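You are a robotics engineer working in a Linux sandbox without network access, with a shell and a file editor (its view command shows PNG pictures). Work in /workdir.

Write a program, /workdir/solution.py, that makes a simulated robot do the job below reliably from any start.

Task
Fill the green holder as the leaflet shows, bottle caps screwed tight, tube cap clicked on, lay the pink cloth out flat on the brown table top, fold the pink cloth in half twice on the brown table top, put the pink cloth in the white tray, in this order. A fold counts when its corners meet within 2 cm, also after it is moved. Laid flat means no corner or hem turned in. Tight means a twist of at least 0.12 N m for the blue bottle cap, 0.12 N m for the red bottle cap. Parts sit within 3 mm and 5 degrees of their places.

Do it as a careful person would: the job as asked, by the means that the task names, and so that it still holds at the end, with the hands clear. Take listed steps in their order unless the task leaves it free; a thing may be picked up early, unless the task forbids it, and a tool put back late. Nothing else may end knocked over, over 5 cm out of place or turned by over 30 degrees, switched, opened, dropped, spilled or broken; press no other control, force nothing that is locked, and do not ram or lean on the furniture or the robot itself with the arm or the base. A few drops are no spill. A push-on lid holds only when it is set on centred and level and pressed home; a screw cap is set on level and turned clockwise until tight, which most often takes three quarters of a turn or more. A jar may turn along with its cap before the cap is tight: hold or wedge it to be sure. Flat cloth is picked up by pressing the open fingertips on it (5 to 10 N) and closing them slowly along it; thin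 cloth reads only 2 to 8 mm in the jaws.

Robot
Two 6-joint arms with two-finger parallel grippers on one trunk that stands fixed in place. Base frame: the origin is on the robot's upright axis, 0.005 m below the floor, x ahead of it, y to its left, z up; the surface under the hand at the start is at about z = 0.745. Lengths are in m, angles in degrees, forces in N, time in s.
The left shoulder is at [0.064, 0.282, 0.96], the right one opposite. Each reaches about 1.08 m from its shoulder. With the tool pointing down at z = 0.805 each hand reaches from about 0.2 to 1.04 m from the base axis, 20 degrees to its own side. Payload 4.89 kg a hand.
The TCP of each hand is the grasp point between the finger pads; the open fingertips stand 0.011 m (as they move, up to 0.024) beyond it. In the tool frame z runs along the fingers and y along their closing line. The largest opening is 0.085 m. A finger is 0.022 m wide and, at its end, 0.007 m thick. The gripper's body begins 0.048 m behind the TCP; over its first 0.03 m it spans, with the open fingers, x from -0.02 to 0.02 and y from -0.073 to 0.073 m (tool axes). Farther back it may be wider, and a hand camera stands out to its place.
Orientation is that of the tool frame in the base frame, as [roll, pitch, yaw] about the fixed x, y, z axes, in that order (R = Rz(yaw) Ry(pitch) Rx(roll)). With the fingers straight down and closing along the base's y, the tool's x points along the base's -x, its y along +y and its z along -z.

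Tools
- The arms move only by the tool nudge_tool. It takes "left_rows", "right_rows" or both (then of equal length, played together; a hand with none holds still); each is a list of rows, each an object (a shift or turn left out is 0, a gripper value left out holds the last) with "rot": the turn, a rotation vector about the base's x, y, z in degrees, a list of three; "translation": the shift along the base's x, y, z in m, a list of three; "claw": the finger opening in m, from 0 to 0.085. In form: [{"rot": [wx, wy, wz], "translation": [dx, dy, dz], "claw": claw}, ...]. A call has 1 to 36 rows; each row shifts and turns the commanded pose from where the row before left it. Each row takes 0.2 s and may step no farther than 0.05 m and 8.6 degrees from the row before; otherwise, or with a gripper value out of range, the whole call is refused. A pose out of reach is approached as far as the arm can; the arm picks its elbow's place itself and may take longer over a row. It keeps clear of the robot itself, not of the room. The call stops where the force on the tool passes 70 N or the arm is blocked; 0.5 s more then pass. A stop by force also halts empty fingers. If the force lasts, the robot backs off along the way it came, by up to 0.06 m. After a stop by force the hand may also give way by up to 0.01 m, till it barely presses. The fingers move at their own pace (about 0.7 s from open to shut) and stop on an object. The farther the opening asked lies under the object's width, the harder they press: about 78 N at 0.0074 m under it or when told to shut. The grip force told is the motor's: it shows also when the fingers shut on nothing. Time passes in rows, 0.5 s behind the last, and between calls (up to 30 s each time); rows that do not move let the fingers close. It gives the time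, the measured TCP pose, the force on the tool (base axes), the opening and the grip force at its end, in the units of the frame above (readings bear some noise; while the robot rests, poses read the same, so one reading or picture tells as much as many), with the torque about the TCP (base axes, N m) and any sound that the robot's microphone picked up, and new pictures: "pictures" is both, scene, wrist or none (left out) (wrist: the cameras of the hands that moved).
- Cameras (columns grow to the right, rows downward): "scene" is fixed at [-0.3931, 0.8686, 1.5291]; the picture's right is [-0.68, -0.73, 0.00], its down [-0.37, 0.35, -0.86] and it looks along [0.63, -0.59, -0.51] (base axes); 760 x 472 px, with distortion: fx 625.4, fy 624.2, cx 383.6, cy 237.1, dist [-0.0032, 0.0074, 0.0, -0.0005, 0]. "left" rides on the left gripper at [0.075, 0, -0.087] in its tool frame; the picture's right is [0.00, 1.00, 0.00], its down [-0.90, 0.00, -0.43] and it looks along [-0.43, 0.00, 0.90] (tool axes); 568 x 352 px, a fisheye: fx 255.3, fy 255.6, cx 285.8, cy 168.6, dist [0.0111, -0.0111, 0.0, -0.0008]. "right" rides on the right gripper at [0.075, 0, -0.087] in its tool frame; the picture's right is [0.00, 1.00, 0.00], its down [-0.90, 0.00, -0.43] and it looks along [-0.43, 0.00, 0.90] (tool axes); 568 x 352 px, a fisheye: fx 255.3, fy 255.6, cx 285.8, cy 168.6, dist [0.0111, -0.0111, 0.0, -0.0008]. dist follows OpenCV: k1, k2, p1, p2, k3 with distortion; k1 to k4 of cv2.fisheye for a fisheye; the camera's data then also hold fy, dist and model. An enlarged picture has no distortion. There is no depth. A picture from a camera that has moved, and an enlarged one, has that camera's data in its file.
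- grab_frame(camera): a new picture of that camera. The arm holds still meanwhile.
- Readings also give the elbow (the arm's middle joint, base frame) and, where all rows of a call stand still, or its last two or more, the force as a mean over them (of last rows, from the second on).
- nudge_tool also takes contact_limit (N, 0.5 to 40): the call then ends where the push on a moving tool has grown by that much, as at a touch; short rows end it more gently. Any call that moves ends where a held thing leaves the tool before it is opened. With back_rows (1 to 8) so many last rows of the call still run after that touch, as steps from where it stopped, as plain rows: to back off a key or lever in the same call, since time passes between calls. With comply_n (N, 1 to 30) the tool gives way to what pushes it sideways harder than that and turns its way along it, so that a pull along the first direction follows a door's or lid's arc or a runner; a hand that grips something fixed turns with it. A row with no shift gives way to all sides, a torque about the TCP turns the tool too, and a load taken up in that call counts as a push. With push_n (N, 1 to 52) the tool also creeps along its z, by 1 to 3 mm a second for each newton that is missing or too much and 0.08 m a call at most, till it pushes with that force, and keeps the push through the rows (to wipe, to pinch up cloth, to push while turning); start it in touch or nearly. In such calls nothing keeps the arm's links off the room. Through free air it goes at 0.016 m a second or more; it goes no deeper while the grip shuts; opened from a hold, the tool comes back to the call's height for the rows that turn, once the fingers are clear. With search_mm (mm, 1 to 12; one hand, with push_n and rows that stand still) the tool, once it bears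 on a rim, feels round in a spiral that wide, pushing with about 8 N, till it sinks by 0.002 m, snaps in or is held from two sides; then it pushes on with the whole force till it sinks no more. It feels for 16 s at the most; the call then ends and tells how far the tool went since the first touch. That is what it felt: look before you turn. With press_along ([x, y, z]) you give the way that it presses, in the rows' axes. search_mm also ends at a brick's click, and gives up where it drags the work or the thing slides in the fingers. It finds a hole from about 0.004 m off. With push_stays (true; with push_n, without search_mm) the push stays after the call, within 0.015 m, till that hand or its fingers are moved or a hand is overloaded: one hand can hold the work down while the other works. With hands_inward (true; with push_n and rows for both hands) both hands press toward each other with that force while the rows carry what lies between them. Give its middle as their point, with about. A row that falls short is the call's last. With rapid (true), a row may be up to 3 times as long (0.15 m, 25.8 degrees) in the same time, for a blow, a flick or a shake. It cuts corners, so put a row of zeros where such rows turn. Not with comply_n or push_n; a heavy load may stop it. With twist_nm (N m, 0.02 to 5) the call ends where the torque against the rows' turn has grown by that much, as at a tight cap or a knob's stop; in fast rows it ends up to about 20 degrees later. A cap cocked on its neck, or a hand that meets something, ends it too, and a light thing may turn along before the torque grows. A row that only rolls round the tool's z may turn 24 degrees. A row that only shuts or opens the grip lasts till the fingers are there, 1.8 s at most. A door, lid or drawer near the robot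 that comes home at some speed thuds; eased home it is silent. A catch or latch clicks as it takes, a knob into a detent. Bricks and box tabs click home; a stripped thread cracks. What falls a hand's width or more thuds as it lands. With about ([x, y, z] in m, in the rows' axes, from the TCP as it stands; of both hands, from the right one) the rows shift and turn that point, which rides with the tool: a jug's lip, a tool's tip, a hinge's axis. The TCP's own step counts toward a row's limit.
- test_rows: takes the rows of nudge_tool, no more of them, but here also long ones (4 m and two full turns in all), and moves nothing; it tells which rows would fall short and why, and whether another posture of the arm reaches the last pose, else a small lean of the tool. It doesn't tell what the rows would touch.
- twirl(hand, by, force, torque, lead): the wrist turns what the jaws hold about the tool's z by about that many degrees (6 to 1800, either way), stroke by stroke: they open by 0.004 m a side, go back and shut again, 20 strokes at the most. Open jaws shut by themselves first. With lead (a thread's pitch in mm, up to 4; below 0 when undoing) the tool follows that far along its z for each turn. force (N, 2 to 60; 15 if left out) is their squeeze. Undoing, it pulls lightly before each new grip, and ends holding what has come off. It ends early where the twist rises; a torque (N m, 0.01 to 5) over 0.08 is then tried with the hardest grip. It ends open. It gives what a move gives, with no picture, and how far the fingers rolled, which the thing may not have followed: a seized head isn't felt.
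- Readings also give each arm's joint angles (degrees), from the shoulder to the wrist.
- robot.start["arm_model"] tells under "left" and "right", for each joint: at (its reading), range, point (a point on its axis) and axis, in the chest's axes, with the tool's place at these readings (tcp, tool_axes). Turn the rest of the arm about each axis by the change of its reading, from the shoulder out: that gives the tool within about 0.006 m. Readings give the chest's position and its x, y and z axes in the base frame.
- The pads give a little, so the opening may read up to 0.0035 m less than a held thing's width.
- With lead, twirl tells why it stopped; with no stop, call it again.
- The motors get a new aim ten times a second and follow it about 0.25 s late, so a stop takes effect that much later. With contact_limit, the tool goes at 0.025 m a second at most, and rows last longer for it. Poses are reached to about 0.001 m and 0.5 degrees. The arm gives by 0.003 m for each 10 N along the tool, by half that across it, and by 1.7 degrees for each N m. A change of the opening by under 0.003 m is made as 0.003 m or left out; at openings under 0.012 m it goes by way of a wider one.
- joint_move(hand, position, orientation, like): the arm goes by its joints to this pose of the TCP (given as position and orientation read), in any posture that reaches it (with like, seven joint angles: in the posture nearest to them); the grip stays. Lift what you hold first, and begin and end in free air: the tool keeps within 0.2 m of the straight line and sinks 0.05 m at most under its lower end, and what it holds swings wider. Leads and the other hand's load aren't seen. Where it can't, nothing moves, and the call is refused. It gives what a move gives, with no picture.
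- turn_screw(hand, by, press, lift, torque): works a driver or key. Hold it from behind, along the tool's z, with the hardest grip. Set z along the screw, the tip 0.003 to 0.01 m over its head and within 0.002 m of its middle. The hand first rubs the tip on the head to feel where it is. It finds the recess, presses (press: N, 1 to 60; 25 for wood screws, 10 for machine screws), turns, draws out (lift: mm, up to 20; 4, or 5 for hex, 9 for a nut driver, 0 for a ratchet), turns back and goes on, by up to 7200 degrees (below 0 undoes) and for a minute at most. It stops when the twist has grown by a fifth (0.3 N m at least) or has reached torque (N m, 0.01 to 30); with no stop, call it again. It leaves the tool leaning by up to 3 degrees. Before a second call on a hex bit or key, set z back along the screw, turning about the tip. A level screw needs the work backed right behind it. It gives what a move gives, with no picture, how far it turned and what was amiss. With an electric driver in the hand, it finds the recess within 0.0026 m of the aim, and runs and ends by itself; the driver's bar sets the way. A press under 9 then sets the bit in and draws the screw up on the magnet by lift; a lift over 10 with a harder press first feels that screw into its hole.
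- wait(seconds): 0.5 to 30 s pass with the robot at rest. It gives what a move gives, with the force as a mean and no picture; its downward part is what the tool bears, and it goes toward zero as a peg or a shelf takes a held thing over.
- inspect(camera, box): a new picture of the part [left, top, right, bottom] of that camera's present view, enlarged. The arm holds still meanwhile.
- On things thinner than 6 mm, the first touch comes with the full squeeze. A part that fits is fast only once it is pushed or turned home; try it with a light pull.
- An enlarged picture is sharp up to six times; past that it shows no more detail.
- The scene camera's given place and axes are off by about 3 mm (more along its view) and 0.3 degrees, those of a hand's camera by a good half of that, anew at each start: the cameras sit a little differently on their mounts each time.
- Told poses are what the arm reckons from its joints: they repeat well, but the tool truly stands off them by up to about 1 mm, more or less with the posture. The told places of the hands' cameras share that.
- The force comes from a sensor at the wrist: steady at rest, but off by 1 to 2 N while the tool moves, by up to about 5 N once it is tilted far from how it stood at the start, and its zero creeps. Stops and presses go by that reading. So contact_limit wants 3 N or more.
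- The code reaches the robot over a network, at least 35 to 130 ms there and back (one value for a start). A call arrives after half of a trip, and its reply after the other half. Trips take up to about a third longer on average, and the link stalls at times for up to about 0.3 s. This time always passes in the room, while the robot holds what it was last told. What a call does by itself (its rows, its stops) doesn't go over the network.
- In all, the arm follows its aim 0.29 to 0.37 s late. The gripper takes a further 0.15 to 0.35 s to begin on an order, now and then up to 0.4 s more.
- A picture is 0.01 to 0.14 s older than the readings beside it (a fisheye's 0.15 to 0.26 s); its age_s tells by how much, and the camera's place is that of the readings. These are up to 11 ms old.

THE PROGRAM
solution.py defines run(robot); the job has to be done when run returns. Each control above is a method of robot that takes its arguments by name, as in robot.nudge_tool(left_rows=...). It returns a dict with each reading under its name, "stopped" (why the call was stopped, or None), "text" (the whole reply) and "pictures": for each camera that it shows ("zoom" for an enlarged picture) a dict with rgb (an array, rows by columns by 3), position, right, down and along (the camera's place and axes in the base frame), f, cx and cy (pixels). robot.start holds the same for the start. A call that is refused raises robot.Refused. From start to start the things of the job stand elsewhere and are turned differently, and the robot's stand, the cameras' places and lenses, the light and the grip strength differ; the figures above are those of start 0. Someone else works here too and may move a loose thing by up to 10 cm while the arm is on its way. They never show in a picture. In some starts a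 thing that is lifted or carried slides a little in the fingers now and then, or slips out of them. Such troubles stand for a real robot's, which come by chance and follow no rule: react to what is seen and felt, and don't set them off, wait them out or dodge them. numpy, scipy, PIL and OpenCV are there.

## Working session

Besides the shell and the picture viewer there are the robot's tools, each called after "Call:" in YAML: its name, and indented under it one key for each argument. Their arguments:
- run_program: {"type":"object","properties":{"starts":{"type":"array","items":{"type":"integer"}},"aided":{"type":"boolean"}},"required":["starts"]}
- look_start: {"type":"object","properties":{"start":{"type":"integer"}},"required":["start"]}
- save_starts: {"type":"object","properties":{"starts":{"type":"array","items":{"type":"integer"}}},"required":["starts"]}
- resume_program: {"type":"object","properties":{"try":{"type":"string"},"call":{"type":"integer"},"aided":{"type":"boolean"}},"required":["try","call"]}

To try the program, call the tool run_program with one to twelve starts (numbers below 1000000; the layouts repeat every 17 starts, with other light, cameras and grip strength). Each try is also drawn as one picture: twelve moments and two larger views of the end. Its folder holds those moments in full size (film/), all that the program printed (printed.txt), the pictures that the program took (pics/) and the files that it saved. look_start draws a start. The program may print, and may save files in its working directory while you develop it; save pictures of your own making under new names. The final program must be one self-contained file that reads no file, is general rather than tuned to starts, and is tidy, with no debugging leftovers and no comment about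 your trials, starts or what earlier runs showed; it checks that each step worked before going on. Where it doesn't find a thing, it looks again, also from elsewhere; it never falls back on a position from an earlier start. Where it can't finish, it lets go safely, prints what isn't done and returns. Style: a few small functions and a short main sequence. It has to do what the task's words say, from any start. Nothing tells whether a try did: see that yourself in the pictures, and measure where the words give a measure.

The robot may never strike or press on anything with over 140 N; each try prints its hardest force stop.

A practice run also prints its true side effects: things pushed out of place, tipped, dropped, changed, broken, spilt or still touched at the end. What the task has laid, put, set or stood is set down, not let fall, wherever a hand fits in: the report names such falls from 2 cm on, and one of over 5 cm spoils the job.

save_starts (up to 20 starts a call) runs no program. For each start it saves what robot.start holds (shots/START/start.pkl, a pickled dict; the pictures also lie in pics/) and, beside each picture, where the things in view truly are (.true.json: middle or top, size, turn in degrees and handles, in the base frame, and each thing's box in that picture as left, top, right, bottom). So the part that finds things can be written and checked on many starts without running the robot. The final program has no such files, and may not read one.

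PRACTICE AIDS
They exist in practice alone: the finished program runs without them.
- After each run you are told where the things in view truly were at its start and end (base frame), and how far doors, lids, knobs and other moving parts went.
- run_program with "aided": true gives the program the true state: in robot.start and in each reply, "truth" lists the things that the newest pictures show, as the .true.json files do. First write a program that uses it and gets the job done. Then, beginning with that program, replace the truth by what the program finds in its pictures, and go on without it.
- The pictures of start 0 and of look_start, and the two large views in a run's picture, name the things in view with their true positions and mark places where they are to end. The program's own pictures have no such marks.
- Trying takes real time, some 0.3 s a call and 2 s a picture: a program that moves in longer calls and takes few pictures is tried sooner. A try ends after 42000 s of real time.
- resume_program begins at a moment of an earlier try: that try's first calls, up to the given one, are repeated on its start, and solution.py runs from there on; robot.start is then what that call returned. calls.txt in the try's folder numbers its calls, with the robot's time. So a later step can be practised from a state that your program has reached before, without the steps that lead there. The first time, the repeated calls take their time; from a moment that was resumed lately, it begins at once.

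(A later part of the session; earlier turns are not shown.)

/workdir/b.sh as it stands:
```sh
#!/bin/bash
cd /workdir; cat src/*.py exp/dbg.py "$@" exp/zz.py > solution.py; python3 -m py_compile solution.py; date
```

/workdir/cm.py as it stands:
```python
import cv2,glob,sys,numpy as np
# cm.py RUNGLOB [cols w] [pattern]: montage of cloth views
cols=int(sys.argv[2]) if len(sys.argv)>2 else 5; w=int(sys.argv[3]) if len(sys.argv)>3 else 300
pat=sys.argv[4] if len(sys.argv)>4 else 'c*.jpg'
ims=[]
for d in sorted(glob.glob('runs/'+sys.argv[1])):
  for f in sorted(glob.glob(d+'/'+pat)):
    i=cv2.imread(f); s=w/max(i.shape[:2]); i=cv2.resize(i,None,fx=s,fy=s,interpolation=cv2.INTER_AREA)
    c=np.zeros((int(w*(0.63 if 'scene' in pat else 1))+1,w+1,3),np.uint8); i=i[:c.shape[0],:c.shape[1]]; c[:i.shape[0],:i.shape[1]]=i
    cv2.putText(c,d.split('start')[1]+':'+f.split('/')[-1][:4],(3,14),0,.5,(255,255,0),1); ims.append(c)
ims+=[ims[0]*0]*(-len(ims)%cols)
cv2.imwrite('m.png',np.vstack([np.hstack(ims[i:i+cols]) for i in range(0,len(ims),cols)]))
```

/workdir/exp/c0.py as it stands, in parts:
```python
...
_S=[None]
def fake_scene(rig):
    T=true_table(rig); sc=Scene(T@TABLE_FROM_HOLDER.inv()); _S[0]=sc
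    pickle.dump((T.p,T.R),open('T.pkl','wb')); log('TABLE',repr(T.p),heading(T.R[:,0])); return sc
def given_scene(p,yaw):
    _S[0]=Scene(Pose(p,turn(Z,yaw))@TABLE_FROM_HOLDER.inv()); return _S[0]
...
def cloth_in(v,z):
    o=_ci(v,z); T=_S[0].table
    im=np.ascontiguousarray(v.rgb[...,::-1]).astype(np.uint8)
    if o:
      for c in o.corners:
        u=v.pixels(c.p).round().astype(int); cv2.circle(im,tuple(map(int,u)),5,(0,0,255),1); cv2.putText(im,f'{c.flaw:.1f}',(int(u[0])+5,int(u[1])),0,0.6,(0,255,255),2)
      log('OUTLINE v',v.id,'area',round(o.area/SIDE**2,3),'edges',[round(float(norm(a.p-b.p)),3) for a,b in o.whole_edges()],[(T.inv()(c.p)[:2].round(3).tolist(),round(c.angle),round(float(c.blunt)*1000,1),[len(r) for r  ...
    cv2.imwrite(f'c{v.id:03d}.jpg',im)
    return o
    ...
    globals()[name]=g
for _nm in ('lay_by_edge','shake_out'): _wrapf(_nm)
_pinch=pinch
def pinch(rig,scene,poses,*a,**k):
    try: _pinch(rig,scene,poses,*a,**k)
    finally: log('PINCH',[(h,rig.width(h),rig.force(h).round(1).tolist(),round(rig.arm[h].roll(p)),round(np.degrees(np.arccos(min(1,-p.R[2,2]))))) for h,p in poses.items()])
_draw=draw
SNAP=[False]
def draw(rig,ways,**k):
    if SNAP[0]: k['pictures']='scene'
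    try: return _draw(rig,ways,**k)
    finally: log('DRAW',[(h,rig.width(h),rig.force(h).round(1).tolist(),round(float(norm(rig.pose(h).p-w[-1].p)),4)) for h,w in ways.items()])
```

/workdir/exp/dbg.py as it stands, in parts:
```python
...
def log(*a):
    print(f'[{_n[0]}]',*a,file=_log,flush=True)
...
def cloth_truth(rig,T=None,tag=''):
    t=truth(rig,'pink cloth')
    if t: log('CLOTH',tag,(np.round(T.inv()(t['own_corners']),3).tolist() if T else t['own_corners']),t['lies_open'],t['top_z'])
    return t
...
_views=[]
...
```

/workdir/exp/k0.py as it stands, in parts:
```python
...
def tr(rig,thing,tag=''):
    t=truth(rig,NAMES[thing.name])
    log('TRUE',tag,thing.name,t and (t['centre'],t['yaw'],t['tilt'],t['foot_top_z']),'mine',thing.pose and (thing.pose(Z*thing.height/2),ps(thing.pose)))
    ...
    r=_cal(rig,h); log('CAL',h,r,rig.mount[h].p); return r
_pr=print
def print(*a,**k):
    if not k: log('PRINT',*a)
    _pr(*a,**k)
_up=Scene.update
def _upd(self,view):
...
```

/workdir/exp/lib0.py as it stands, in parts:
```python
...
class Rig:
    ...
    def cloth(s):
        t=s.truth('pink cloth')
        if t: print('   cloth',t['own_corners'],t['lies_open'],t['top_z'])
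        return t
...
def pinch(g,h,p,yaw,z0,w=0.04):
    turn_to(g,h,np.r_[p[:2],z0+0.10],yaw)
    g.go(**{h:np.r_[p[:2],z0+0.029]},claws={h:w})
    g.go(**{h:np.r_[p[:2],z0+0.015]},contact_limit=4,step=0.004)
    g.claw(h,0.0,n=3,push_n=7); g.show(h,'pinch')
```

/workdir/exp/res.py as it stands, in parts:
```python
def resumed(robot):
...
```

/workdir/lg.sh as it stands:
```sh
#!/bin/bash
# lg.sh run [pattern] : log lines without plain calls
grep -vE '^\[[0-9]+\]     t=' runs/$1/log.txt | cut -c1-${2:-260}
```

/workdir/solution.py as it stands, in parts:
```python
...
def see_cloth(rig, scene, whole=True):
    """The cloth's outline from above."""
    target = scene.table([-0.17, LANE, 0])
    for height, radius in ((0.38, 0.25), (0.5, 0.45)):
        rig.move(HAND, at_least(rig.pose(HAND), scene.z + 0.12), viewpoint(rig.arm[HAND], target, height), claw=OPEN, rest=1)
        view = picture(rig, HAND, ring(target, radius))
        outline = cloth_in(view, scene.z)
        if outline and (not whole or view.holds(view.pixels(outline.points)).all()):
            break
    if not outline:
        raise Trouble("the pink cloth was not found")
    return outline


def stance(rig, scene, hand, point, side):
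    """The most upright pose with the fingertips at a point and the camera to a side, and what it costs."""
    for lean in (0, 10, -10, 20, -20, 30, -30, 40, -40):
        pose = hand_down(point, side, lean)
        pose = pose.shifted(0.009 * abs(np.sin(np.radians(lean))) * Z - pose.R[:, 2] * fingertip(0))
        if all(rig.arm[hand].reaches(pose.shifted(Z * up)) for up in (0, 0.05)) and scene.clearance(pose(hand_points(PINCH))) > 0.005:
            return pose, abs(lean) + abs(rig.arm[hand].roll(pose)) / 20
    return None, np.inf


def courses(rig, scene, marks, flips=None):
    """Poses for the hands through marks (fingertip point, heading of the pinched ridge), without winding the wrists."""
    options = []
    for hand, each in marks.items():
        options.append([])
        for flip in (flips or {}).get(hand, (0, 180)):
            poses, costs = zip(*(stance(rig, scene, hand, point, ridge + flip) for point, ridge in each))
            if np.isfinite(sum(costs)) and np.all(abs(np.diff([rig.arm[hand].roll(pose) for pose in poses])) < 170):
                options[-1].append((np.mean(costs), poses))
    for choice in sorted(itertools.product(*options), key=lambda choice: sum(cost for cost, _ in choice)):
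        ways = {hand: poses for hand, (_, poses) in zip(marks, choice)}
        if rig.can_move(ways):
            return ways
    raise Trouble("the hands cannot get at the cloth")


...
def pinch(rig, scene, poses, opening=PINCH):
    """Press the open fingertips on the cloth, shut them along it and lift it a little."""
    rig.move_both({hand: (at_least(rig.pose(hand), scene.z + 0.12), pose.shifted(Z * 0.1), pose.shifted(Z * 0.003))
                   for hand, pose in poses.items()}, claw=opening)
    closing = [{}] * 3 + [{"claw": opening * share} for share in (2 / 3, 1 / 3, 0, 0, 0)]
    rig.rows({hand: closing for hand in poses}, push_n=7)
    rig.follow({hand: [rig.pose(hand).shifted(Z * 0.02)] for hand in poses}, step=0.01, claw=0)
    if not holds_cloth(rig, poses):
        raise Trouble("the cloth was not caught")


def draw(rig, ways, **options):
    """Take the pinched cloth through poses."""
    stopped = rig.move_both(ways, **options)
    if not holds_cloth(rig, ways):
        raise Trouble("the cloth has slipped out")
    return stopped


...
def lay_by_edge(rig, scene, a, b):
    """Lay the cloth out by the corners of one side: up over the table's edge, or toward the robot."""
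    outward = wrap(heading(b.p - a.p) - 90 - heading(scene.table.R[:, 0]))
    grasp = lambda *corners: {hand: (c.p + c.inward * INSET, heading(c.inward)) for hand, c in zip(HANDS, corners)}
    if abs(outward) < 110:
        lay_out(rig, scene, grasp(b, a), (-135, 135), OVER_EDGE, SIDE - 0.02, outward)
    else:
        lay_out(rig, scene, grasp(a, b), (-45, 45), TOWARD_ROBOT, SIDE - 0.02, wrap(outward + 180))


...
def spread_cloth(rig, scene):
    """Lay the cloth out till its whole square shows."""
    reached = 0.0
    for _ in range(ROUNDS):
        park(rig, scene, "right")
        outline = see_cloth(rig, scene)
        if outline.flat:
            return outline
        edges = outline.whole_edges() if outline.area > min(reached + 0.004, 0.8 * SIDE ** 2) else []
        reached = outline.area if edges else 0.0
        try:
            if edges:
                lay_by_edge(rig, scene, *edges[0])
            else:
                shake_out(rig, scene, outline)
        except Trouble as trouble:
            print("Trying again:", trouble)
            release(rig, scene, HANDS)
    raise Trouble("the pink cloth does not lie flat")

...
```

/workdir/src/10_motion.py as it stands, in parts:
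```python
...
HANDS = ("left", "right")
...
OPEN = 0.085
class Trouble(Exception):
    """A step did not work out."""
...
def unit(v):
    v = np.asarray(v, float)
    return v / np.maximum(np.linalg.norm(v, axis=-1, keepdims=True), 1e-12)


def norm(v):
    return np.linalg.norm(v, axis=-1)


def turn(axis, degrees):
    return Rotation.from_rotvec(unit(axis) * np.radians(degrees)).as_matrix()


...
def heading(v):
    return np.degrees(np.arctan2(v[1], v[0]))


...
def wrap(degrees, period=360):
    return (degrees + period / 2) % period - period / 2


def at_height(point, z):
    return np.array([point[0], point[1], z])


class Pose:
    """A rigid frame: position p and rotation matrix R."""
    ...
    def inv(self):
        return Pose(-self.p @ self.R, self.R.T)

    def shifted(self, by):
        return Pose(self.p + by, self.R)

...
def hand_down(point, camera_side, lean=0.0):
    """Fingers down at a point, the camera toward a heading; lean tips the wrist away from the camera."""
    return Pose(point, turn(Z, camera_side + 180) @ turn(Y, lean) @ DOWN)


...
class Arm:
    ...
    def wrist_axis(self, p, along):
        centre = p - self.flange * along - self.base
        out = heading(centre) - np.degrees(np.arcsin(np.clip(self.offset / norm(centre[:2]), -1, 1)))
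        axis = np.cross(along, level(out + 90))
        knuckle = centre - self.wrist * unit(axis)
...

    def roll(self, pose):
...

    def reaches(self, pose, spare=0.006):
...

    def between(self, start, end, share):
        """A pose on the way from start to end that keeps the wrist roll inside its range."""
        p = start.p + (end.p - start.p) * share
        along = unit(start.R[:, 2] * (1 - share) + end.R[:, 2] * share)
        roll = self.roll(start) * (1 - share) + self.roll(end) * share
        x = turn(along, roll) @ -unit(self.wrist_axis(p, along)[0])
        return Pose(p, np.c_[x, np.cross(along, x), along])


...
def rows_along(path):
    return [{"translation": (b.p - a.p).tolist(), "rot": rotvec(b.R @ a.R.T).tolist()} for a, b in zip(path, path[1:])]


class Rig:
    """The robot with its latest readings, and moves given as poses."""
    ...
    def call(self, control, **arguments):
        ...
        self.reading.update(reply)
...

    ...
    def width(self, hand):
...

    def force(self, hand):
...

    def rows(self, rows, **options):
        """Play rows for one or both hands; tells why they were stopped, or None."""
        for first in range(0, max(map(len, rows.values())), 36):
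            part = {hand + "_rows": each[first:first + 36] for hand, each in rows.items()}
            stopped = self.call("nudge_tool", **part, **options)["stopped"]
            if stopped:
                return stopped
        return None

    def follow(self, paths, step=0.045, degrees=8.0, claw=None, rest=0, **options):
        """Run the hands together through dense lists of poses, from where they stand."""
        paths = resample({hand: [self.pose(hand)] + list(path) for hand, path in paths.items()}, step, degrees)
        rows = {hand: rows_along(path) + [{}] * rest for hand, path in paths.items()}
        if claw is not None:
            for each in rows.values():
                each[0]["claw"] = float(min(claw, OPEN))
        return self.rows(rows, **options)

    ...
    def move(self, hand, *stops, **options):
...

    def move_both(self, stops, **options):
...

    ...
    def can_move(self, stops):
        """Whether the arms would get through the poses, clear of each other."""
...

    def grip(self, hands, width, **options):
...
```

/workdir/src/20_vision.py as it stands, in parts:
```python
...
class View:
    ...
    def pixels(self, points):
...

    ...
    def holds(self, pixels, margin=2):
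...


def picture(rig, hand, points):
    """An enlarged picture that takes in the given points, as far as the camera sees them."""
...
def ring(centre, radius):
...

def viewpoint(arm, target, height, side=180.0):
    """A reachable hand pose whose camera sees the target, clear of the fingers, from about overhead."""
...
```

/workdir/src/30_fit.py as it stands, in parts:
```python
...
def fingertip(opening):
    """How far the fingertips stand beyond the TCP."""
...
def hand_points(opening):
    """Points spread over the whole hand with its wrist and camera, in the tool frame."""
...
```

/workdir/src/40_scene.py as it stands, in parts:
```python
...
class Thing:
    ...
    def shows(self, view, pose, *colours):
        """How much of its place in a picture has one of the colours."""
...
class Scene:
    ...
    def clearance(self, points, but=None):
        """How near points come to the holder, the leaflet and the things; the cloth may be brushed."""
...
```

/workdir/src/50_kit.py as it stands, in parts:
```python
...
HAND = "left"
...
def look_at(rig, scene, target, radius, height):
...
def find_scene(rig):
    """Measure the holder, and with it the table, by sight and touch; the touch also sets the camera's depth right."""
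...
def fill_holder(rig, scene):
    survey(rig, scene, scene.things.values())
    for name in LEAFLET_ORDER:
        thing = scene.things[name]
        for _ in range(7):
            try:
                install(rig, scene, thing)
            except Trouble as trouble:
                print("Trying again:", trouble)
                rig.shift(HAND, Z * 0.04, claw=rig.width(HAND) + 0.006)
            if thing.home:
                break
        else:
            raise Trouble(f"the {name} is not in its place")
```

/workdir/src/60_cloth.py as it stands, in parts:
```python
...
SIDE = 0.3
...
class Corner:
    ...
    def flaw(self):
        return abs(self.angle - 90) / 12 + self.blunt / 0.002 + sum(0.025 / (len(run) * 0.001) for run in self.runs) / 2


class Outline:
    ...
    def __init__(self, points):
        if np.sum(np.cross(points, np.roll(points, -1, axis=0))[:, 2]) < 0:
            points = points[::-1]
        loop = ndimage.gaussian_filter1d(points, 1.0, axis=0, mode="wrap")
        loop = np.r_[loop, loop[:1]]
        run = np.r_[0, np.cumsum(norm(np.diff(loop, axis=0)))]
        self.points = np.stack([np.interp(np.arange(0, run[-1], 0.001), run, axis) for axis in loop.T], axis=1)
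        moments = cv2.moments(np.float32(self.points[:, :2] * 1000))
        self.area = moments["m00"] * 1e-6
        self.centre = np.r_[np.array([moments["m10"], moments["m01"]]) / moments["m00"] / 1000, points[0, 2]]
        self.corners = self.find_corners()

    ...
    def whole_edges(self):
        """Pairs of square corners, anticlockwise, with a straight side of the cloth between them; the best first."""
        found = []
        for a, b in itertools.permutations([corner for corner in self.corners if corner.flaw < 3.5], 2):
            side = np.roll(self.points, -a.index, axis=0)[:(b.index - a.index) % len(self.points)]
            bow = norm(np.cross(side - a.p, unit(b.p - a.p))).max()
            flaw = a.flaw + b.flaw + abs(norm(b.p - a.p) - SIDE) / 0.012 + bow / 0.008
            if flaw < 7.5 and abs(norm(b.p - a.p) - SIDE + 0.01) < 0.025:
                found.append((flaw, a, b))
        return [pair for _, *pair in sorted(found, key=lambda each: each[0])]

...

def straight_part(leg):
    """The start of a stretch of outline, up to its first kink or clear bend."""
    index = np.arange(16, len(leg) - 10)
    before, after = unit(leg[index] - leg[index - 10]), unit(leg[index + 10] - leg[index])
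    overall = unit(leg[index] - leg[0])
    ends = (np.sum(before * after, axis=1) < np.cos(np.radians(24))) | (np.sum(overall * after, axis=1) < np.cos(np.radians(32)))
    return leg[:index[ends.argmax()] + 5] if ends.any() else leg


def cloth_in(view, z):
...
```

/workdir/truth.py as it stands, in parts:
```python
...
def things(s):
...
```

```bash
cd /workdir
python3 - <<'E'
p='src/10_motion.py'; s=open(p).read()
s=s.replace('''    def between(self''','''    def within_reach(self, pose):
        """The pose, drawn toward the arm's base if it lies too far out."""
        for _ in range(3):
            excess = self.wrist_axis(pose.p, pose.R[:, 2])[1] - self.longest + 0.004
            if excess > 0:
                pose = pose.shifted(unit(at_height(self.base - pose.p, 0)) * excess)
        return pose

    def between(self''')
s=s.replace('''            stopped = self.call("nudge_tool", **part, **options)["stopped"]
            if stopped:
                return stopped
''','''            reply = self.call("nudge_tool", **part, **options)
            if reply["stopped"] or "out of reach" in reply["text"]:
                return reply["stopped"] or "out of reach"
''')
s=s.replace('''        rows = {hand: rows_along(path) + [{}] * rest for hand, path in paths.items()}
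''','''        rows = {hand: rows_along([start, *map(self.arm[hand].within_reach, way)]) + [{}] * rest
                for hand, (start, *way) in paths.items()}
''')
open(p,'w').write(s)
p='src/60_cloth.py'; s=open(p).read()
s=s.replace("abs(self.angle - 90) / 12 + self.blunt / 0.002 + sum(0.025 / (len(run) * 0.001) for run in self.runs) / 2","abs(self.angle - 85) / 12 + self.blunt / 0.006 + sum(20 / len(run) for run in self.runs)")
a=s.index("        for a, b in itertools.permutations"); b=s.index("def straight_part")
s=s[:a]+'''        for a, b in itertools.permutations([corner for corner in self.corners if 55 < corner.angle < 112], 2):
            side = np.roll(self.points, -a.index, axis=0)[:(b.index - a.index) % len(self.points)]
            bow, short = norm(np.cross(side - a.p, unit(b.p - a.p))).max(), SIDE - norm(b.p - a.p)
            if bow < 0.025 and -0.02 < short < 0.04:
                found.append((a.flaw + b.flaw + max(short, 0) / 0.015 + bow / 0.01, a, b))
        return [pair for _, *pair in sorted(found, key=lambda each: each[0])]


'''+s[b:]
s=s.replace('self.area = moments["m00"] * 1e-6','self.open = moments["m00"] * 1e-6 / SIDE ** 2')
open(p,'w').write(s)
p='exp/c0.py'; s=open(p).read(); s=s.replace("o.area/SIDE**2","o.open").replace("('lay_by_edge','shake_out')","('lay_by_edge','shake_out','lay_out')"); open(p,'w').write(s)
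E
cat > src/70_spread.py <<'E'


# ---------------------------------------------------------------- handling the cloth

FRONT = -0.34
LANE = -0.02
PINCH = 0.04
INSET = 0.022
ROUNDS = 12
FLAT = 0.9
# Ways of the fingertips, as (x, z) in the table's frame.
OVER_EDGE = ((-0.25, 0.31), (FRONT - 0.06, 0.3), (FRONT - 0.05, 0.05), (-0.2, 0.035))
TOWARD_ROBOT = ((-0.12, 0.32), (0.0, 0.31), (-0.02, 0.25), (-0.26, 0.04), (FRONT + 0.03, 0.004))


def at_least(pose, z):
    return pose.shifted(Z * max(0, z - pose.p[2]))


def park(rig, scene, *hands):
    aside = {"left": 0.36, "right": -0.36}
    rig.move_both({hand: (at_least(rig.pose(hand), scene.z + 0.17), hand_down(scene.table([-0.33, aside[hand], 0.25]), 180))
                   for hand in hands})


def see_cloth(rig, scene, whole=True):
    """The cloth's outline from above."""
    target = scene.table([-0.16, LANE, 0])
    for height, radius in ((0.38, 0.25), (0.5, 0.45)):
        rig.move(HAND, at_least(rig.pose(HAND), scene.z + 0.12), viewpoint(rig.arm[HAND], target, height), claw=OPEN, rest=1)
        view = picture(rig, HAND, ring(target, radius))
        outline = cloth_in(view, scene.z)
        if outline and (not whole or view.holds(view.pixels(outline.points)).all()):
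            break
    if not outline:
        raise Trouble("the pink cloth was not found")
    return outline


def stance(rig, scene, hand, point, side):
    """The most upright pose with the fingertips at a point and the camera to a side, and what it costs."""
    for lean in (0, 10, -10, 20, -20, 30, -30, 40, -40):
        pose = hand_down(point, side, lean)
        pose = pose.shifted(0.009 * abs(np.sin(np.radians(lean))) * Z - pose.R[:, 2] * fingertip(0))
        if rig.arm[hand].reaches(pose) and scene.clearance(pose(hand_points(PINCH))) > 0.005:
            return pose, abs(lean) + abs(rig.arm[hand].roll(pose)) / 20
    return None, np.inf


def courses(rig, scene, marks):
    """Poses for the hands through marks {hand: (fingertip point, heading of the pinched ridge)}; None if there are none."""
    options = {hand: [] for hand in marks[0]}
    for hand, flip in itertools.product(options, (0, 180)):
        poses, costs = zip(*(stance(rig, scene, hand, mark[hand][0], mark[hand][1] + flip) for mark in marks))
        if np.isfinite(sum(costs)):
            rolls = [rig.arm[hand].roll(pose) for pose in (rig.pose(hand),) * holds_cloth(rig, hand) + poses]
            options[hand] += [(np.mean(costs), poses)] * bool(np.all(abs(np.diff(rolls)) < 160))
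    for choice in sorted(itertools.product(*options.values()), key=lambda choice: sum(cost for cost, _ in choice)):
        ways = {hand: poses for hand, (_, poses) in zip(options, choice)}
        if rig.can_move(ways):
            return ways
    return None


def holds_cloth(rig, *hands):
    return all(0.0007 < rig.width(hand) < 0.014 for hand in hands)


def pinch(rig, scene, ways, opening=PINCH):
    """Press the open fingertips on the cloth where the ways begin, shut them along it and lift it a little."""
    if not ways:
        raise Trouble("the hands cannot get at the cloth")
    poses = {hand: way[0] for hand, way in ways.items() if not holds_cloth(rig, hand)}
    above = {hand: (at_least(rig.pose(hand), scene.z + 0.12), pose.shifted(Z * 0.13), pose.shifted(Z * 0.03))
             for hand, pose in poses.items()}
    if rig.move_both(above, claw=opening):
        raise Trouble("the hands were stopped on their way to the cloth")
    rig.follow({hand: [pose.shifted(Z * 0.001)] for hand, pose in poses.items()}, step=0.005, contact_limit=8)
    closing = [{}] * 2 + [{"claw": opening * share} for share in (2 / 3, 1 / 3, 0)] + [{}] * 2
    rig.rows({hand: closing for hand in poses}, push_n=7)
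    rig.follow({hand: [rig.pose(hand).shifted(Z * 0.015)] for hand in poses}, step=0.01, claw=0)
    if not holds_cloth(rig, *poses):
        raise Trouble("the cloth was not caught")


def draw(rig, ways, part, **options):
    """Take the pinched cloth along a part of the ways."""
    stopped = rig.move_both({hand: way[part] for hand, way in ways.items()}, **options)
    if not holds_cloth(rig, *ways):
        raise Trouble("the cloth has slipped out")
    if stopped and "contact_limit" not in options:
        raise Trouble("the hands were stopped: " + stopped)


def smooth_off(rig, scene, *hands):
    """Open the fingers while they press on the cloth, so that they spread the pinched ridge again."""
    rig.rows({hand: [{}] * 2 + [{"claw": width} for width in (0.015, 0.03, 0.045)] for hand in hands}, push_n=5)
    rig.follow({hand: [at_least(rig.pose(hand), scene.z + 0.09)] for hand in hands}, step=0.02)


def put_down(rig, scene):
    """Lay down whatever part of the cloth a hand still holds, over the table."""
    for hand, y in zip(HANDS, (LANE + 0.08, LANE - 0.08)):
        if holds_cloth(rig, hand):
            now = rig.pose(hand)
            rig.move(hand, at_least(now, scene.z + 0.07), Pose(scene.table([-0.12, y, 0.045]), now.R), step=0.03)
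            smooth_off(rig, scene, hand)


def abreast(scene, x, y, z, span, ridges, yaw=0.0):
    """A mark for both hands side by side, at a place in the table's frame."""
    frame = scene.table @ Pose([x, y, z], turn(Z, yaw))
    return {hand: (frame(Y * sign * span / 2), heading(frame.R[:, 0]) - sign * ridges) for hand, sign in zip(HANDS, (1, -1))}


def lay_out(rig, scene, grasp, ridges, places, span, y=LANE):
    """Lift the cloth by two points, pull it taut between them and draw it through places onto the table."""
    left, right = (scene.table.inv()(grasp[hand][0]) for hand in HANDS)
    slack, (x, z) = min(norm(left - right), span) - 0.035, places[0]
    marks = [grasp, abreast(scene, *((left + right)[:2] / 4 + (x / 2, y / 2)), 0.17, slack, ridges, wrap(heading(left - right) - 90) / 2),
             abreast(scene, x, y, z, slack, ridges)] + [abreast(scene, x, y, z, span, ridges) for x, z in places]
    ways = courses(rig, scene, marks)
    pinch(rig, scene, ways)
    draw(rig, ways, slice(1, 3))
    draw(rig, ways, slice(3, 4), step=0.004, contact_limit=4)
    short = {hand: rig.pose(hand).p - way[3].p + unit(way[2].p - way[3].p) * 0.001 for hand, way in ways.items()}
    draw(rig, {hand: [pose.shifted(short[hand]) for pose in way] for hand, way in ways.items()}, slice(4, None), step=0.03)


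def at_corner(corner):
    return corner.p + corner.inward * INSET, heading(corner.inward)


def lay_by_edge(rig, scene, a, b):
    """Lay the cloth out by the corners of one side: up over the table's edge, or toward the robot."""
    if unit(b.p - a.p) @ scene.table.R[:, 1] > -0.3:
        lay_out(rig, scene, {"left": at_corner(b), "right": at_corner(a)}, 135, OVER_EDGE + ((-0.045, 0.004),), SIDE - 0.015)
    else:
        lay_out(rig, scene, {"left": at_corner(a), "right": at_corner(b)}, 45, TOWARD_ROBOT, SIDE - 0.015)
    smooth_off(rig, scene, *HANDS)


def trail(rig, scene, outline):
    """Hang the cloth from the right hand by a corner, and trail it sideways onto the table."""
    park(rig, scene, "left")
    along = heading(scene.table.R[:, 1])
    for corner in outline.corners:
        point, ridge = at_corner(corner)
        marks = [(point, ridge), (at_height(point, scene.z + 0.15), along + wrap(ridge - along) / 2),
                 (scene.table([-0.21, 0.07, 0.44]), along), (scene.table([-0.18, -0.35, 0.04]), along)]
        ways = courses(rig, scene, [{"right": mark} for mark in marks])
        if ways:
            break
    pinch(rig, scene, ways)
    draw(rig, ways, slice(1, 3))
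    rig.rows({"right": [{"translation": [0, 0, dz]} for dz in (-0.06, 0.06) * 2] + [{}] * 3}, rapid=True)
    draw(rig, ways, slice(3, 4), step=0.03)


def shake_out(rig, scene, outline):
    """Keep one corner in the right hand, and find the next one by way of a smooth triangle."""
    trail(rig, scene, outline)
    held = lambda: (rig.pose("right")(Z * fingertip(0)), heading(scene.table.R[:, 1]))
    tip = max(see_cloth(rig, scene, whole=False).corners, key=lambda corner: norm(corner.p - held()[0]))
    run = max(tip.runs, key=len)
    point = run[min(len(run) - 15, 60)]
    inward = unit(at_height(held()[0] - point, 0))
    grasp = {"left": (point + inward * INSET, heading(inward)), "right": held()}
    lay_out(rig, scene, grasp, 90, OVER_EDGE + ((-0.06, 0.035),), 0.38, LANE - 0.05)
    smooth_off(rig, scene, "left")
    corners = [corner for corner in see_cloth(rig, scene, whole=False).corners if 0.235 < norm(corner.p - held()[0]) < 0.31]
    if not corners:
        raise Trouble("the next corner of the cloth does not show")
    corner = min(corners, key=lambda corner: corner.p @ scene.table.R[:, 0] + 0.01 * corner.flaw)
    lay_out(rig, scene, {"left": at_corner(corner), "right": held()}, 45, TOWARD_ROBOT, SIDE - 0.015)
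    smooth_off(rig, scene, *HANDS)


def spread_cloth(rig, scene):
    """Lay the cloth out till its whole square shows."""
    reached = 0.0
    for attempt in range(ROUNDS):
        park(rig, scene, "right")
        outline = see_cloth(rig, scene)
        edges = outline.whole_edges() if outline.open > min(reached + 0.05, 0.75) else []
        if len(edges) >= 4 and outline.open > FLAT - 0.004 * attempt:
            return outline
        reached = outline.open if edges else 0.0
        try:
            if edges:
                lay_by_edge(rig, scene, *edges[0])
            else:
                shake_out(rig, scene, outline)
        except Trouble as trouble:
            print("Trying again:", trouble)
            put_down(rig, scene)
    raise Trouble("the pink cloth does not lie flat")
E
python3 - <<'E'
p='/workdir/exp/c0.py'; s=open(p).read()
a=s.index("_pinch=pinch")
s=s[:a]+'''_pinch=pinch
def pinch(rig,scene,ways,*a,**k):
    try: _pinch(rig,scene,ways,*a,**k)
    finally: log('PINCH',[(h,rig.width(h),rig.reading[h+'_grip_force'],round(float(norm(rig.force(h))),1),round(rig.arm[h].roll(p[0])),round(np.degrees(np.arccos(min(1,-p[0].R[2,2]))))) for h,p in (ways or {}).items()])
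_draw=draw
SNAP=[False]
def draw(rig,ways,part,**k):
    if SNAP[0]: k['pictures']='scene'
    try: return _draw(rig,ways,part,**k)
    finally:
        if 'contact_limit' in k: log('TAUT',round(float(norm(rig.pose('left')(Z*.0245)-rig.pose('right')(Z*.0245))),3),round(float(norm(rig.force('left'))),1))
        if max(norm(rig.force(h)) for h in ways)>8: log('FORCE',[rig.force(h) for h in ways])
'''
s=s.replace("_pr=print\ndef print(*a,**k):\n    if not k: log('PRINT',*a)\n    _pr(*a,**k)\n","")
open(p,'w').write(s)
E
cat > exp/f4.py <<'E'
ROUNDS=4
def run(robot):
    rig=Rig(robot)
    rig.move('right',hand_down([0.45,-0.45,1.05],180))
    scene=find_scene(rig); log('TABLE',scene.table.p.round(5).tolist(),heading(scene.table.R[:,0]))
    try: fill_holder(rig,scene)
    except Trouble as t: print('FAILED',t)
    look_at(rig,scene,scene.holder.p,.15,.26); rig.call('grab_frame',camera='left')
    for th in scene.things.values(): tr(rig,th,'end')
    log('KIT DONE',rig.reading['time']); scene.cloth=scene.cloth[:0]; SNAP[0]=True
    spread_cloth(rig,scene); log('FLAT',rig.reading['time'])
E
cat > exp/f1.py <<'E'
ROUNDS=2
def run(robot):
    rig=Rig(robot); scene=fake_scene(rig); SNAP[0]=True
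    spread_cloth(rig,scene); log('END')
E
./b.sh exp/k0.py exp/c0.py exp/f1.py
```

```text
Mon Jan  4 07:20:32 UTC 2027
```

Call:
run_program:
  starts: [0]
  aided: true

```text
start 0: the program ran to its end; ended at 125 s after 47 calls; force stops 0; side effects: none; picture: runs/025_start0/film.png
truly, at the start (base frame, m): cleaner dropper bottle middle [0.561, 0.352, 0.786], turned 115.0 degrees; anti-static dropper bottle middle [0.578, 0.288, 0.786], turned 144.0 degrees; yellow dusting brush middle [0.502, 0.246, 0.752], turned 94.0 degrees; purple swab tube middle [0.445, 0.389, 0.781], turned -179.0 degrees; orange dust blower middle [0.478, 0.055, 0.791], turned 39.0 degrees; teal polishing block middle [0.612, 0.113, 0.771], turned -70.0 degrees; blue bottle cap middle [0.64, 0.057, 0.757], turned 42.0 degrees; red bottle cap middle [0.622, 0.224, 0.757], turned -147.0 degrees; white tube cap middle [0.551, 0.164, 0.753], turned -112.0 degrees; pink cloth middle [0.674, -0.115, 0.762], its own corners [[0.675, -0.05, 0.746], [0.745, -0.127, 0.746], [0.755, -0.22, 0.746], [0.593, -0.125, 0.746]], 31% lying open; brown table top top [0.764, -0.073, 0.745], turned -85.0 degrees; tray top [0.644, -0.415, 0.749], turned -85.0 degrees; white tray middle [0.644, -0.415, 0.755], turned -85.0 degrees; wiping kit leaflet middle [0.933, 0.184, 0.878], turned -72.0 degrees
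truly, at the end (base frame, m): cleaner dropper bottle middle [0.561, 0.352, 0.786], turned 115.0 degrees; anti-static dropper bottle middle [0.578, 0.288, 0.786], turned 144.0 degrees; yellow dusting brush middle [0.502, 0.246, 0.752], turned 94.0 degrees; purple swab tube middle [0.445, 0.389, 0.781], turned -179.0 degrees; orange dust blower middle [0.552, 0.07, 0.764], turned 177.0 degrees; teal polishing block middle [0.612, 0.113, 0.771], turned -70.0 degrees; blue bottle cap middle [0.64, 0.057, 0.757], turned 42.0 degrees; red bottle cap middle [0.622, 0.224, 0.757], turned -147.0 degrees; white tube cap middle [0.551, 0.164, 0.753], turned -112.0 degrees; pink cloth middle [0.59, -0.117, 0.747], its own corners [[0.429, 0.015, 0.752], [0.714, 0.032, 0.746], [0.741, -0.256, 0.747], [0.458, -0.258, 0.746]], 91% lying open; brown table top top [0.764, -0.073, 0.745], turned -85.0 degrees; tray top [0.644, -0.415, 0.749], turned -85.0 degrees; white tray middle [0.644, -0.415, 0.755], turned -85.0 degrees
Trying again: the cloth was not caught
```

```bash
cd /workdir; d=$(ls runs | tail -1); ./lg.sh $d 200; python3 cm.py "$d" 5 340
```

```text
[0] TABLE array([ 0.7647, -0.0732,  0.745 ]) 5.0
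[3] OUTLINE v 0 area 0.314 edges [] [([-0.02, -0.148], 84, 2.0, [77, 120]), ([-0.019, -0.059], 74, 4.5, [27, 21]), ([-0.184, -0.033], 115, 2.8, [58, 41]), ([-0.195, -0.098], 138, 0.4, [91, 65]), ([-0.
[3] CLOTH  [[-0.087, 0.031, 0.001], [-0.024, -0.052, 0.001], [-0.022, -0.145, 0.001], [-0.176, -0.037, 0.001]] 0.31 0.794
[3] >> shake_out
[8] PINCH [('right', 0.002, 77.4, 0.4, 36, 0)]
[13] OUTLINE v 1 area 0.425 edges [] [([-0.161, -0.322], 88, 0.8, [97, 69]), ([-0.255, 0.034], 93, 1.9, [68, 177]), ([-0.303, -0.015], 116, 1.9, [296, 66]), ([-0.228, -0.299], 123, 0.9, [67, 295]), ([
[13] CLOTH  [[-0.252, 0.033, 0.006], [-0.135, -0.087, 0.001], [-0.181, -0.369, 0.046], [-0.186, -0.172, 0.001]] 0.43 0.795
[13] >> lay_out
[17] PINCH [('left', 0.002, 77.6, 0.7, 44, 0), ('right', 0.002, 77.3, 0.5, 69, 0)]
[19] TAUT 0.379 3.1
[24] OUTLINE v 2 area 0.533 edges [0.282] [([-0.243, -0.079], 95, 2.6, [199, 281]), ([-0.062, 0.136], 91, 3.7, [278, 64]), ([-0.049, -0.28], 34, 6.7, [320, 92])]
[24] CLOTH  [[-0.061, 0.133, 0.007], [-0.187, -0.044, 0.001], [-0.059, -0.279, 0.043], [-0.238, -0.076, 0.001]] 0.53 0.792
[24] >> lay_out
[28] PINCH [('left', 0.0, 62.3, 0.3, -44, 0), ('right', 0.002, 77.4, 0.5, 81, 0)]
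[28] PRINT Trying again: the cloth was not caught
[34] OUTLINE v 3 area 0.497 edges [0.289] [([-0.061, 0.138], 91, 2.9, [286, 86]), ([-0.249, -0.081], 64, 3.0, [173, 287]), ([-0.127, -0.207], 105, 1.6, [33, 174]), ([-0.081, -0.194], 151, 0.3, [45, 21
[34] CLOTH  [[-0.062, 0.134, 0.007], [-0.187, -0.043, 0.001], [-0.122, -0.112, 0.04], [-0.245, -0.082, 0.001]] 0.5 0.785
[34] >> lay_by_edge
[34] >> lay_out
[38] PINCH [('left', 0.0023, 12.7, 0.8, 61, 0), ('right', 0.0017, 77.3, 1.9, 12, 0)]
[40] TAUT 0.262 2.5
[43] CRASH Traceback (most recent call last):
  File "solution.py", line 1417, in run
    try: _run(robot)
         ~~~~^^^^^^^
  File "solution.py", line 1414, in run
    spread_cloth(rig,scene); log('END')
    ~~~~~~~~~~~~^^^^^^^^^^^
  File "solution.py", line 1277, in spread_cloth
    raise Trouble("the pink cloth does not lie flat")
<run_path>.Trouble: the pink cloth does not lie flat
```

View /workdir/m.png

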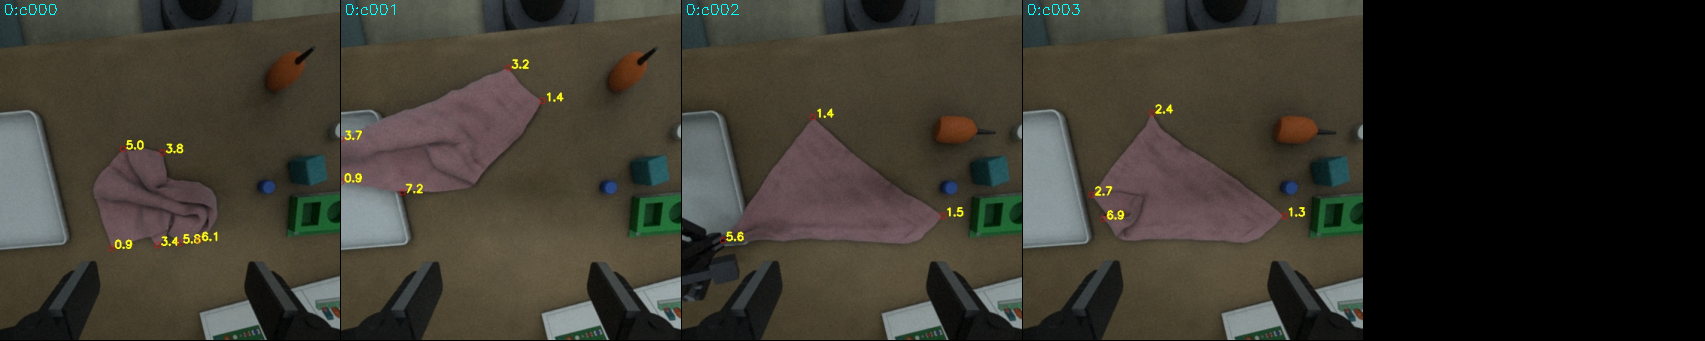

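```bash
cd /workdir; grep -E '^\[(6|7|8|25|26|27|28|36|37|38)\]  ' runs/025_start0/log.txt | cut -c1-300
```

```text
[6]     t=13.6 w=11 nudge {'contact_limit': 8} r:[0.7376, -0.2119, 0.7712] [179.7, 0.3, 150.0] F[-0.2, -0.2, 0.4] T[0.01, -0.03, 0.0] w0.0403 g0.0 
[7]     t=26.4 w=43 nudge {'push_n': 7} r:[0.7381, -0.2117, 0.7707] [179.6, 0.5, 150.0] F[1.4, 0.2, 6.6] T[-0.04, 0.06, -0.02] w0.002 g78.0 
[8]     t=27.6 w=46 nudge  r:[0.7378, -0.2117, 0.7823] [179.7, 0.4, 150.0] F[0.1, 0.4, 0.1] T[-0.03, 0.0, -0.04] w0.002 g77.4 
[25]     t=72.6 w=182 nudge  l:[0.5508, -0.1713, 0.8014] [179.8, 0.0, -176.0] F[0.7, 0.3, 0.5] T[-0.06, 0.09, 0.0] w0.0409 g0.0 
[26]     t=74.6 w=186 nudge {'contact_limit': 8} l:[0.5516, -0.1722, 0.7736] [179.9, 0.0, -176.5] F[0.4, 0.4, 0.9] T[-0.07, 0.04, 0.0] w0.0409 g0.1 
[27]     t=83.3 w=210 nudge {'push_n': 7} l:[0.5524, -0.1726, 0.771] [-179.7, 0.3, -176.5] F[0.5, 0.1, 6.2] T[-0.02, 0.03, -0.01] w0.0 g62.3 
[28]     t=84.5 w=214 nudge  l:[0.5521, -0.1723, 0.7828] [-179.9, 0.1, -176.5] F[0.3, 0.0, -0.1] T[-0.01, 0.04, -0.02] w0.0 g62.3 
[36]     t=101.7 w=243 nudge {'contact_limit': 8} l:[0.6941, 0.0375, 0.7723] [179.8, 0.0, 98.3] F[0.1, 0.6, 0.7] T[-0.1, 0.01, 0.0] w0.0397 g0.1 r:[0.5465, -0.176, 0.7719] [-180.0, 0.2, -179.6] F[0.4, 0.8, 0.6] T[-0.11, 0.06, -0.01] w0.0403 g0.1 
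[37]     t=110.4 w=271 nudge {'push_n': 7} l:[0.6938, 0.037, 0.7715] [-179.7, 0.4, 98.2] F[-0.1, -2.2, 6.4] T[-0.24, 0.06, 0.02] w0.0023 g13.3 r:[0.5473, -0.1746, 0.7699] [179.5, 0.3, -179.3] F[2.3, 4.3, 8.6] T[0.08, -0.09, 0.05] w0.0017 g77.3 
[38]     t=111.5 w=275 nudge  l:[0.6937, 0.0379, 0.7825] [180.0, 0.1, 98.2] F[-0.1, -0.8, 0.2] T[-0.12, 0.13, -0.01] w0.0023 g12.7 r:[0.5464, -0.1757, 0.7812] [179.7, -0.1, -179.4] F[1.0, 1.6, 0.3] T[0.04, -0.02, -0.03] w0.0017 g77.3 
```

```bash
cd /workdir; sed -i 's/^INSET = 0.022/INSET = 0.028/' src/70_spread.py
cat > exp/fx.py <<'E'
def extreme(o,T,dx,dy):
    d=T.R@[dx,dy,0]; return o.points[(o.points@d).argmax()]
def tipped(point,R):
    return Pose(point-R[:,2]*fingertip(0),R)
def arc(p,q,side,lean0,lean1,z0,peak=0.42,end=0.008):
    axis=np.cross(Z,unit(at_height(q-p,0))); R=hand_down(p,side).R; L=norm(at_height(q-p,0))
    out=[]
    for s,h in ((0,0),(0.08,0.35),(0.25,0.72),(0.5,1),(0.75,0.72),(0.92,0.3),(1,0)):
        l=lean0+(lean1-lean0)*s
        out.append(tipped(at_height(p+(q-p)*s,z0+h*peak*L+(end*s)+0.009*abs(np.sin(np.radians(l)))*abs(R[:,1]@axis)),turn(axis,l)@R))
    return out
def snap(rig,h,tag):
    z=rig.call('inspect',camera=h,box=[160,40,410,290])['pictures']['zoom']; cv2.imwrite(f'c{len(_views):03d}.jpg',z['rgb'][...,::-1]); _views.append(0)
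    cloth_truth(rig,_S[0].table,tag)
def sidecam(rig,p,tag=''):
    c=dict(position=[-0.3931,0.8686,1.5291],right=[-0.6834,-0.7301,0.0],down=[-0.3718,0.348,-0.8606],along=[0.6283,-0.5881,-0.5093])
    d=p-c['position']; u=625*np.array([d@c['right'],d@c['down']])/(d@c['along'])+[383.6,237.1]
    z=rig.call('inspect',camera='scene',box=[int(v) for v in (*(u-[80,60]),*(u+[80,60]))])['pictures']['zoom']; cv2.imwrite(f'c{len(_views):03d}.jpg',z['rgb'][...,::-1]); _views.append(0)
    cloth_truth(rig,_S[0].table,tag)
E
cat > exp/f5.py <<'E'
def run(robot):
    rig=resumed(robot); scene=given_scene([0.7647,-0.0732,0.745],5); T=scene.table; a=5
    park(rig,scene,'right'); o=see_cloth(rig,scene)
    ways={h:arc(extreme(o,T,1,s)+T.R@[-0.022,-0.02*s,0],extreme(o,T,-1,s)+T.R@[0.03,-0.02*s,0],a+90*s,0,45,scene.z) for h,s in (('left',1),('right',-1))}
    log(rig.can_move(ways))
    pinch(rig,scene,ways,0.03); snap(rig,'left','pinched')
    draw(rig,ways,slice(1,None),step=0.02); snap(rig,'left','down'); sidecam(rig,T([-0.25,-0.02,0]))
    rig.grip(HANDS,0.015); snap(rig,'left','open')
    rig.follow({h:[rig.pose(h).shifted(T.R@[-0.05,0,0])] for h in HANDS},step=0.01); snap(rig,'left','wiped'); sidecam(rig,T([-0.25,-0.02,0]))
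    park(rig,scene,'right'); o=see_cloth(rig,scene)
E
./b.sh exp/k0.py exp/c0.py exp/res.py exp/fx.py exp/f5.py
```

```text
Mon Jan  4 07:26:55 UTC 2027
```

Call:
resume_program:
  try: "runs/025_start0"
  call: 47
  aided: true

```text
start 0: the program ran to its end; ended at 151 s after 9 calls; force stops 0; side effects: wk cloth is still touched; picture: runs/026_start0/film.png
truly, at the start (base frame, m): cleaner dropper bottle middle [0.561, 0.352, 0.786], turned 115.0 degrees; anti-static dropper bottle middle [0.578, 0.288, 0.786], turned 144.0 degrees; yellow dusting brush middle [0.502, 0.246, 0.752], turned 94.0 degrees; purple swab tube middle [0.445, 0.389, 0.781], turned -179.0 degrees; orange dust blower middle [0.478, 0.055, 0.791], turned 39.0 degrees; teal polishing block middle [0.612, 0.113, 0.771], turned -70.0 degrees; blue bottle cap middle [0.64, 0.057, 0.757], turned 42.0 degrees; red bottle cap middle [0.622, 0.224, 0.757], turned -147.0 degrees; white tube cap middle [0.551, 0.164, 0.753], turned -112.0 degrees; pink cloth middle [0.674, -0.115, 0.762], its own corners [[0.675, -0.05, 0.746], [0.745, -0.127, 0.746], [0.755, -0.22, 0.746], [0.593, -0.125, 0.746]], 31% lying open; brown table top top [0.764, -0.073, 0.745], turned -85.0 degrees; tray top [0.644, -0.415, 0.749], turned -85.0 degrees; white tray middle [0.644, -0.415, 0.755], turned -85.0 degrees; wiping kit leaflet middle [0.933, 0.184, 0.878], turned -72.0 degrees
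truly, at the end (base frame, m): cleaner dropper bottle middle [0.561, 0.352, 0.786], turned 115.0 degrees; anti-static dropper bottle middle [0.578, 0.288, 0.786], turned 144.0 degrees; yellow dusting brush middle [0.502, 0.246, 0.752], turned 94.0 degrees; purple swab tube middle [0.445, 0.389, 0.781], turned -179.0 degrees; orange dust blower middle [0.552, 0.07, 0.764], turned 177.0 degrees; teal polishing block middle [0.612, 0.113, 0.771], turned -70.0 degrees; blue bottle cap middle [0.64, 0.057, 0.757], turned 42.0 degrees; red bottle cap middle [0.622, 0.224, 0.757], turned -147.0 degrees; white tube cap middle [0.551, 0.164, 0.753], turned -112.0 degrees; pink cloth middle [0.595, -0.117, 0.748], its own corners [[0.432, 0.015, 0.752], [0.721, 0.029, 0.746], [0.72, -0.258, 0.757], [0.47, -0.266, 0.746]], 88% lying open; brown table top top [0.764, -0.073, 0.745], turned -85.0 degrees; tray top [0.644, -0.415, 0.749], turned -85.0 degrees; white tray middle [0.644, -0.415, 0.755], turned -85.0 degrees; wiping kit leaflet middle [0.933, 0.184, 0.878], turned -72.0 degrees
```

```bash
cd /workdir; d=$(ls runs | tail -1); ./lg.sh $d 200; python3 cm.py "$d" 4 400
```

```text
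[3] OUTLINE v 0 area 0.911 edges [0.295, 0.296, 0.286, 0.283] [([-0.333, 0.12], 90, 2.1, [281, 295]), ([-0.037, -0.185], 76, 2.5, [295, 259]), ([-0.038, 0.11], 95, 2.2, [294, 294]), ([-0.323, -0.163],
[3] CLOTH  [[-0.327, 0.117, 0.007], [-0.041, 0.109, 0.001], [-0.04, -0.18, 0.002], [-0.322, -0.157, 0.001]] 0.91 0.756
[3] True
[7] PINCH [('left', 0.0, 34.4, 0.9, 62, 0), ('right', 0.0023, 12.4, 0.5, -91, 0)]
[7] CRASH Traceback (most recent call last):
  File "solution.py", line 1451, in run
    try: _run(robot)
         ~~~~^^^^^^^
  File "solution.py", line 1444, in run
    pinch(rig,scene,ways,0.03); snap(rig,'left','pinched')
    ~~~~~^^^^^^^^^^^^^^^^^^^^^
  File "solution.py", line 1401, in pinch
    try: _pinch(rig,scene,ways,*a,**k)
         ~~~~~~^^^^^^^^^^^^^^^^^^^^^^^
  File "solution.py", line 1163, in pinch
    raise Trouble("the cloth was not caught")
<run_path>.Trouble: the cloth was not caught
```

View /workdir/m.png

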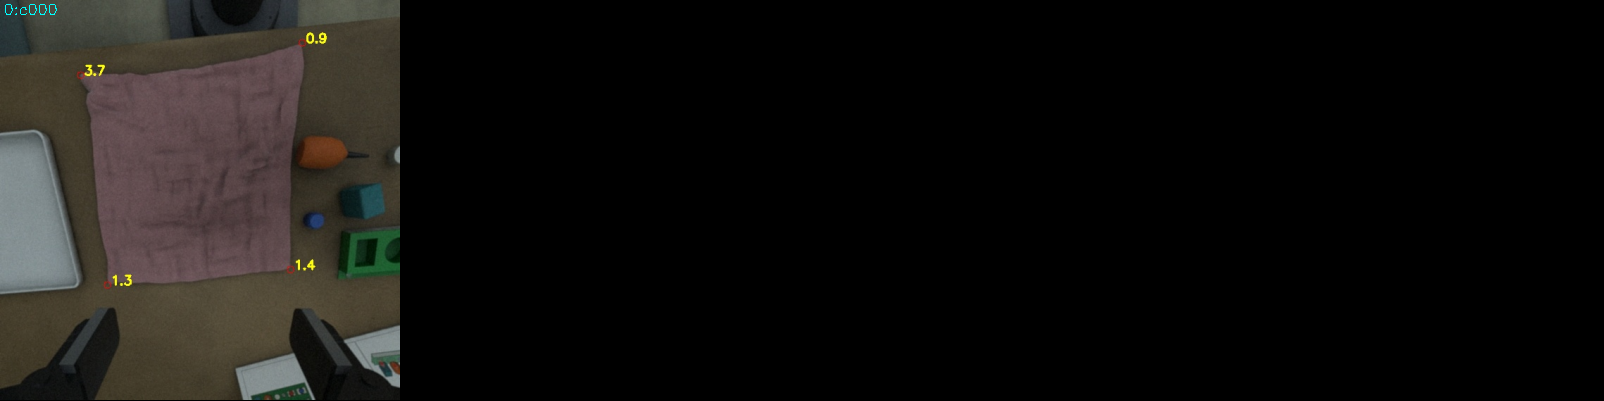

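```bash
cd /workdir; cat > exp/f5.py <<'E'
def run(robot):
    rig=resumed(robot); scene=given_scene([0.7647,-0.0732,0.745],5); T=scene.table; a=5
    park(rig,scene,'right'); o=see_cloth(rig,scene)
    ways={'left':arc(extreme(o,T,1,1)+T.R@[-0.034,-0.022,0],extreme(o,T,-1,1)+T.R@[0.04,-0.022,0],a+90,0,45,scene.z),
          'right':arc(extreme(o,T,1,-1)+T.R@[-0.015,0.034,0],extreme(o,T,-1,-1)+T.R@[0.02,0.036,0],a+180,20,-55,scene.z)}
    ways['right']=arc(extreme(o,T,1,-1)+T.R@[-0.025,0.034,0],extreme(o,T,-1,-1)+T.R@[0.02,0.036,0],a+180,-15,55,scene.z)
    log(rig.can_move(ways))
    pinch(rig,scene,ways,0.035); snap(rig,'left','pinched'); snap(rig,'right','pinched')
    draw(rig,ways,slice(1,None),step=0.02); snap(rig,'left','down'); snap(rig,'right','down');  sidecam(rig,T([-0.25,-0.02,0]))
    rig.grip(['left'],0.015); rig.grip(['right'],0.035); 
    rig.follow({h:[rig.pose(h).shifted(T.R@[-0.05,0,0])] for h in HANDS},step=0.01); sidecam(rig,T([-0.25,-0.02,0]))
    park(rig,scene,'right'); o=see_cloth(rig,scene)
E
./b.sh exp/k0.py exp/c0.py exp/res.py exp/fx.py exp/f5.py
```

```text
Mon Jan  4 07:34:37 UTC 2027
```

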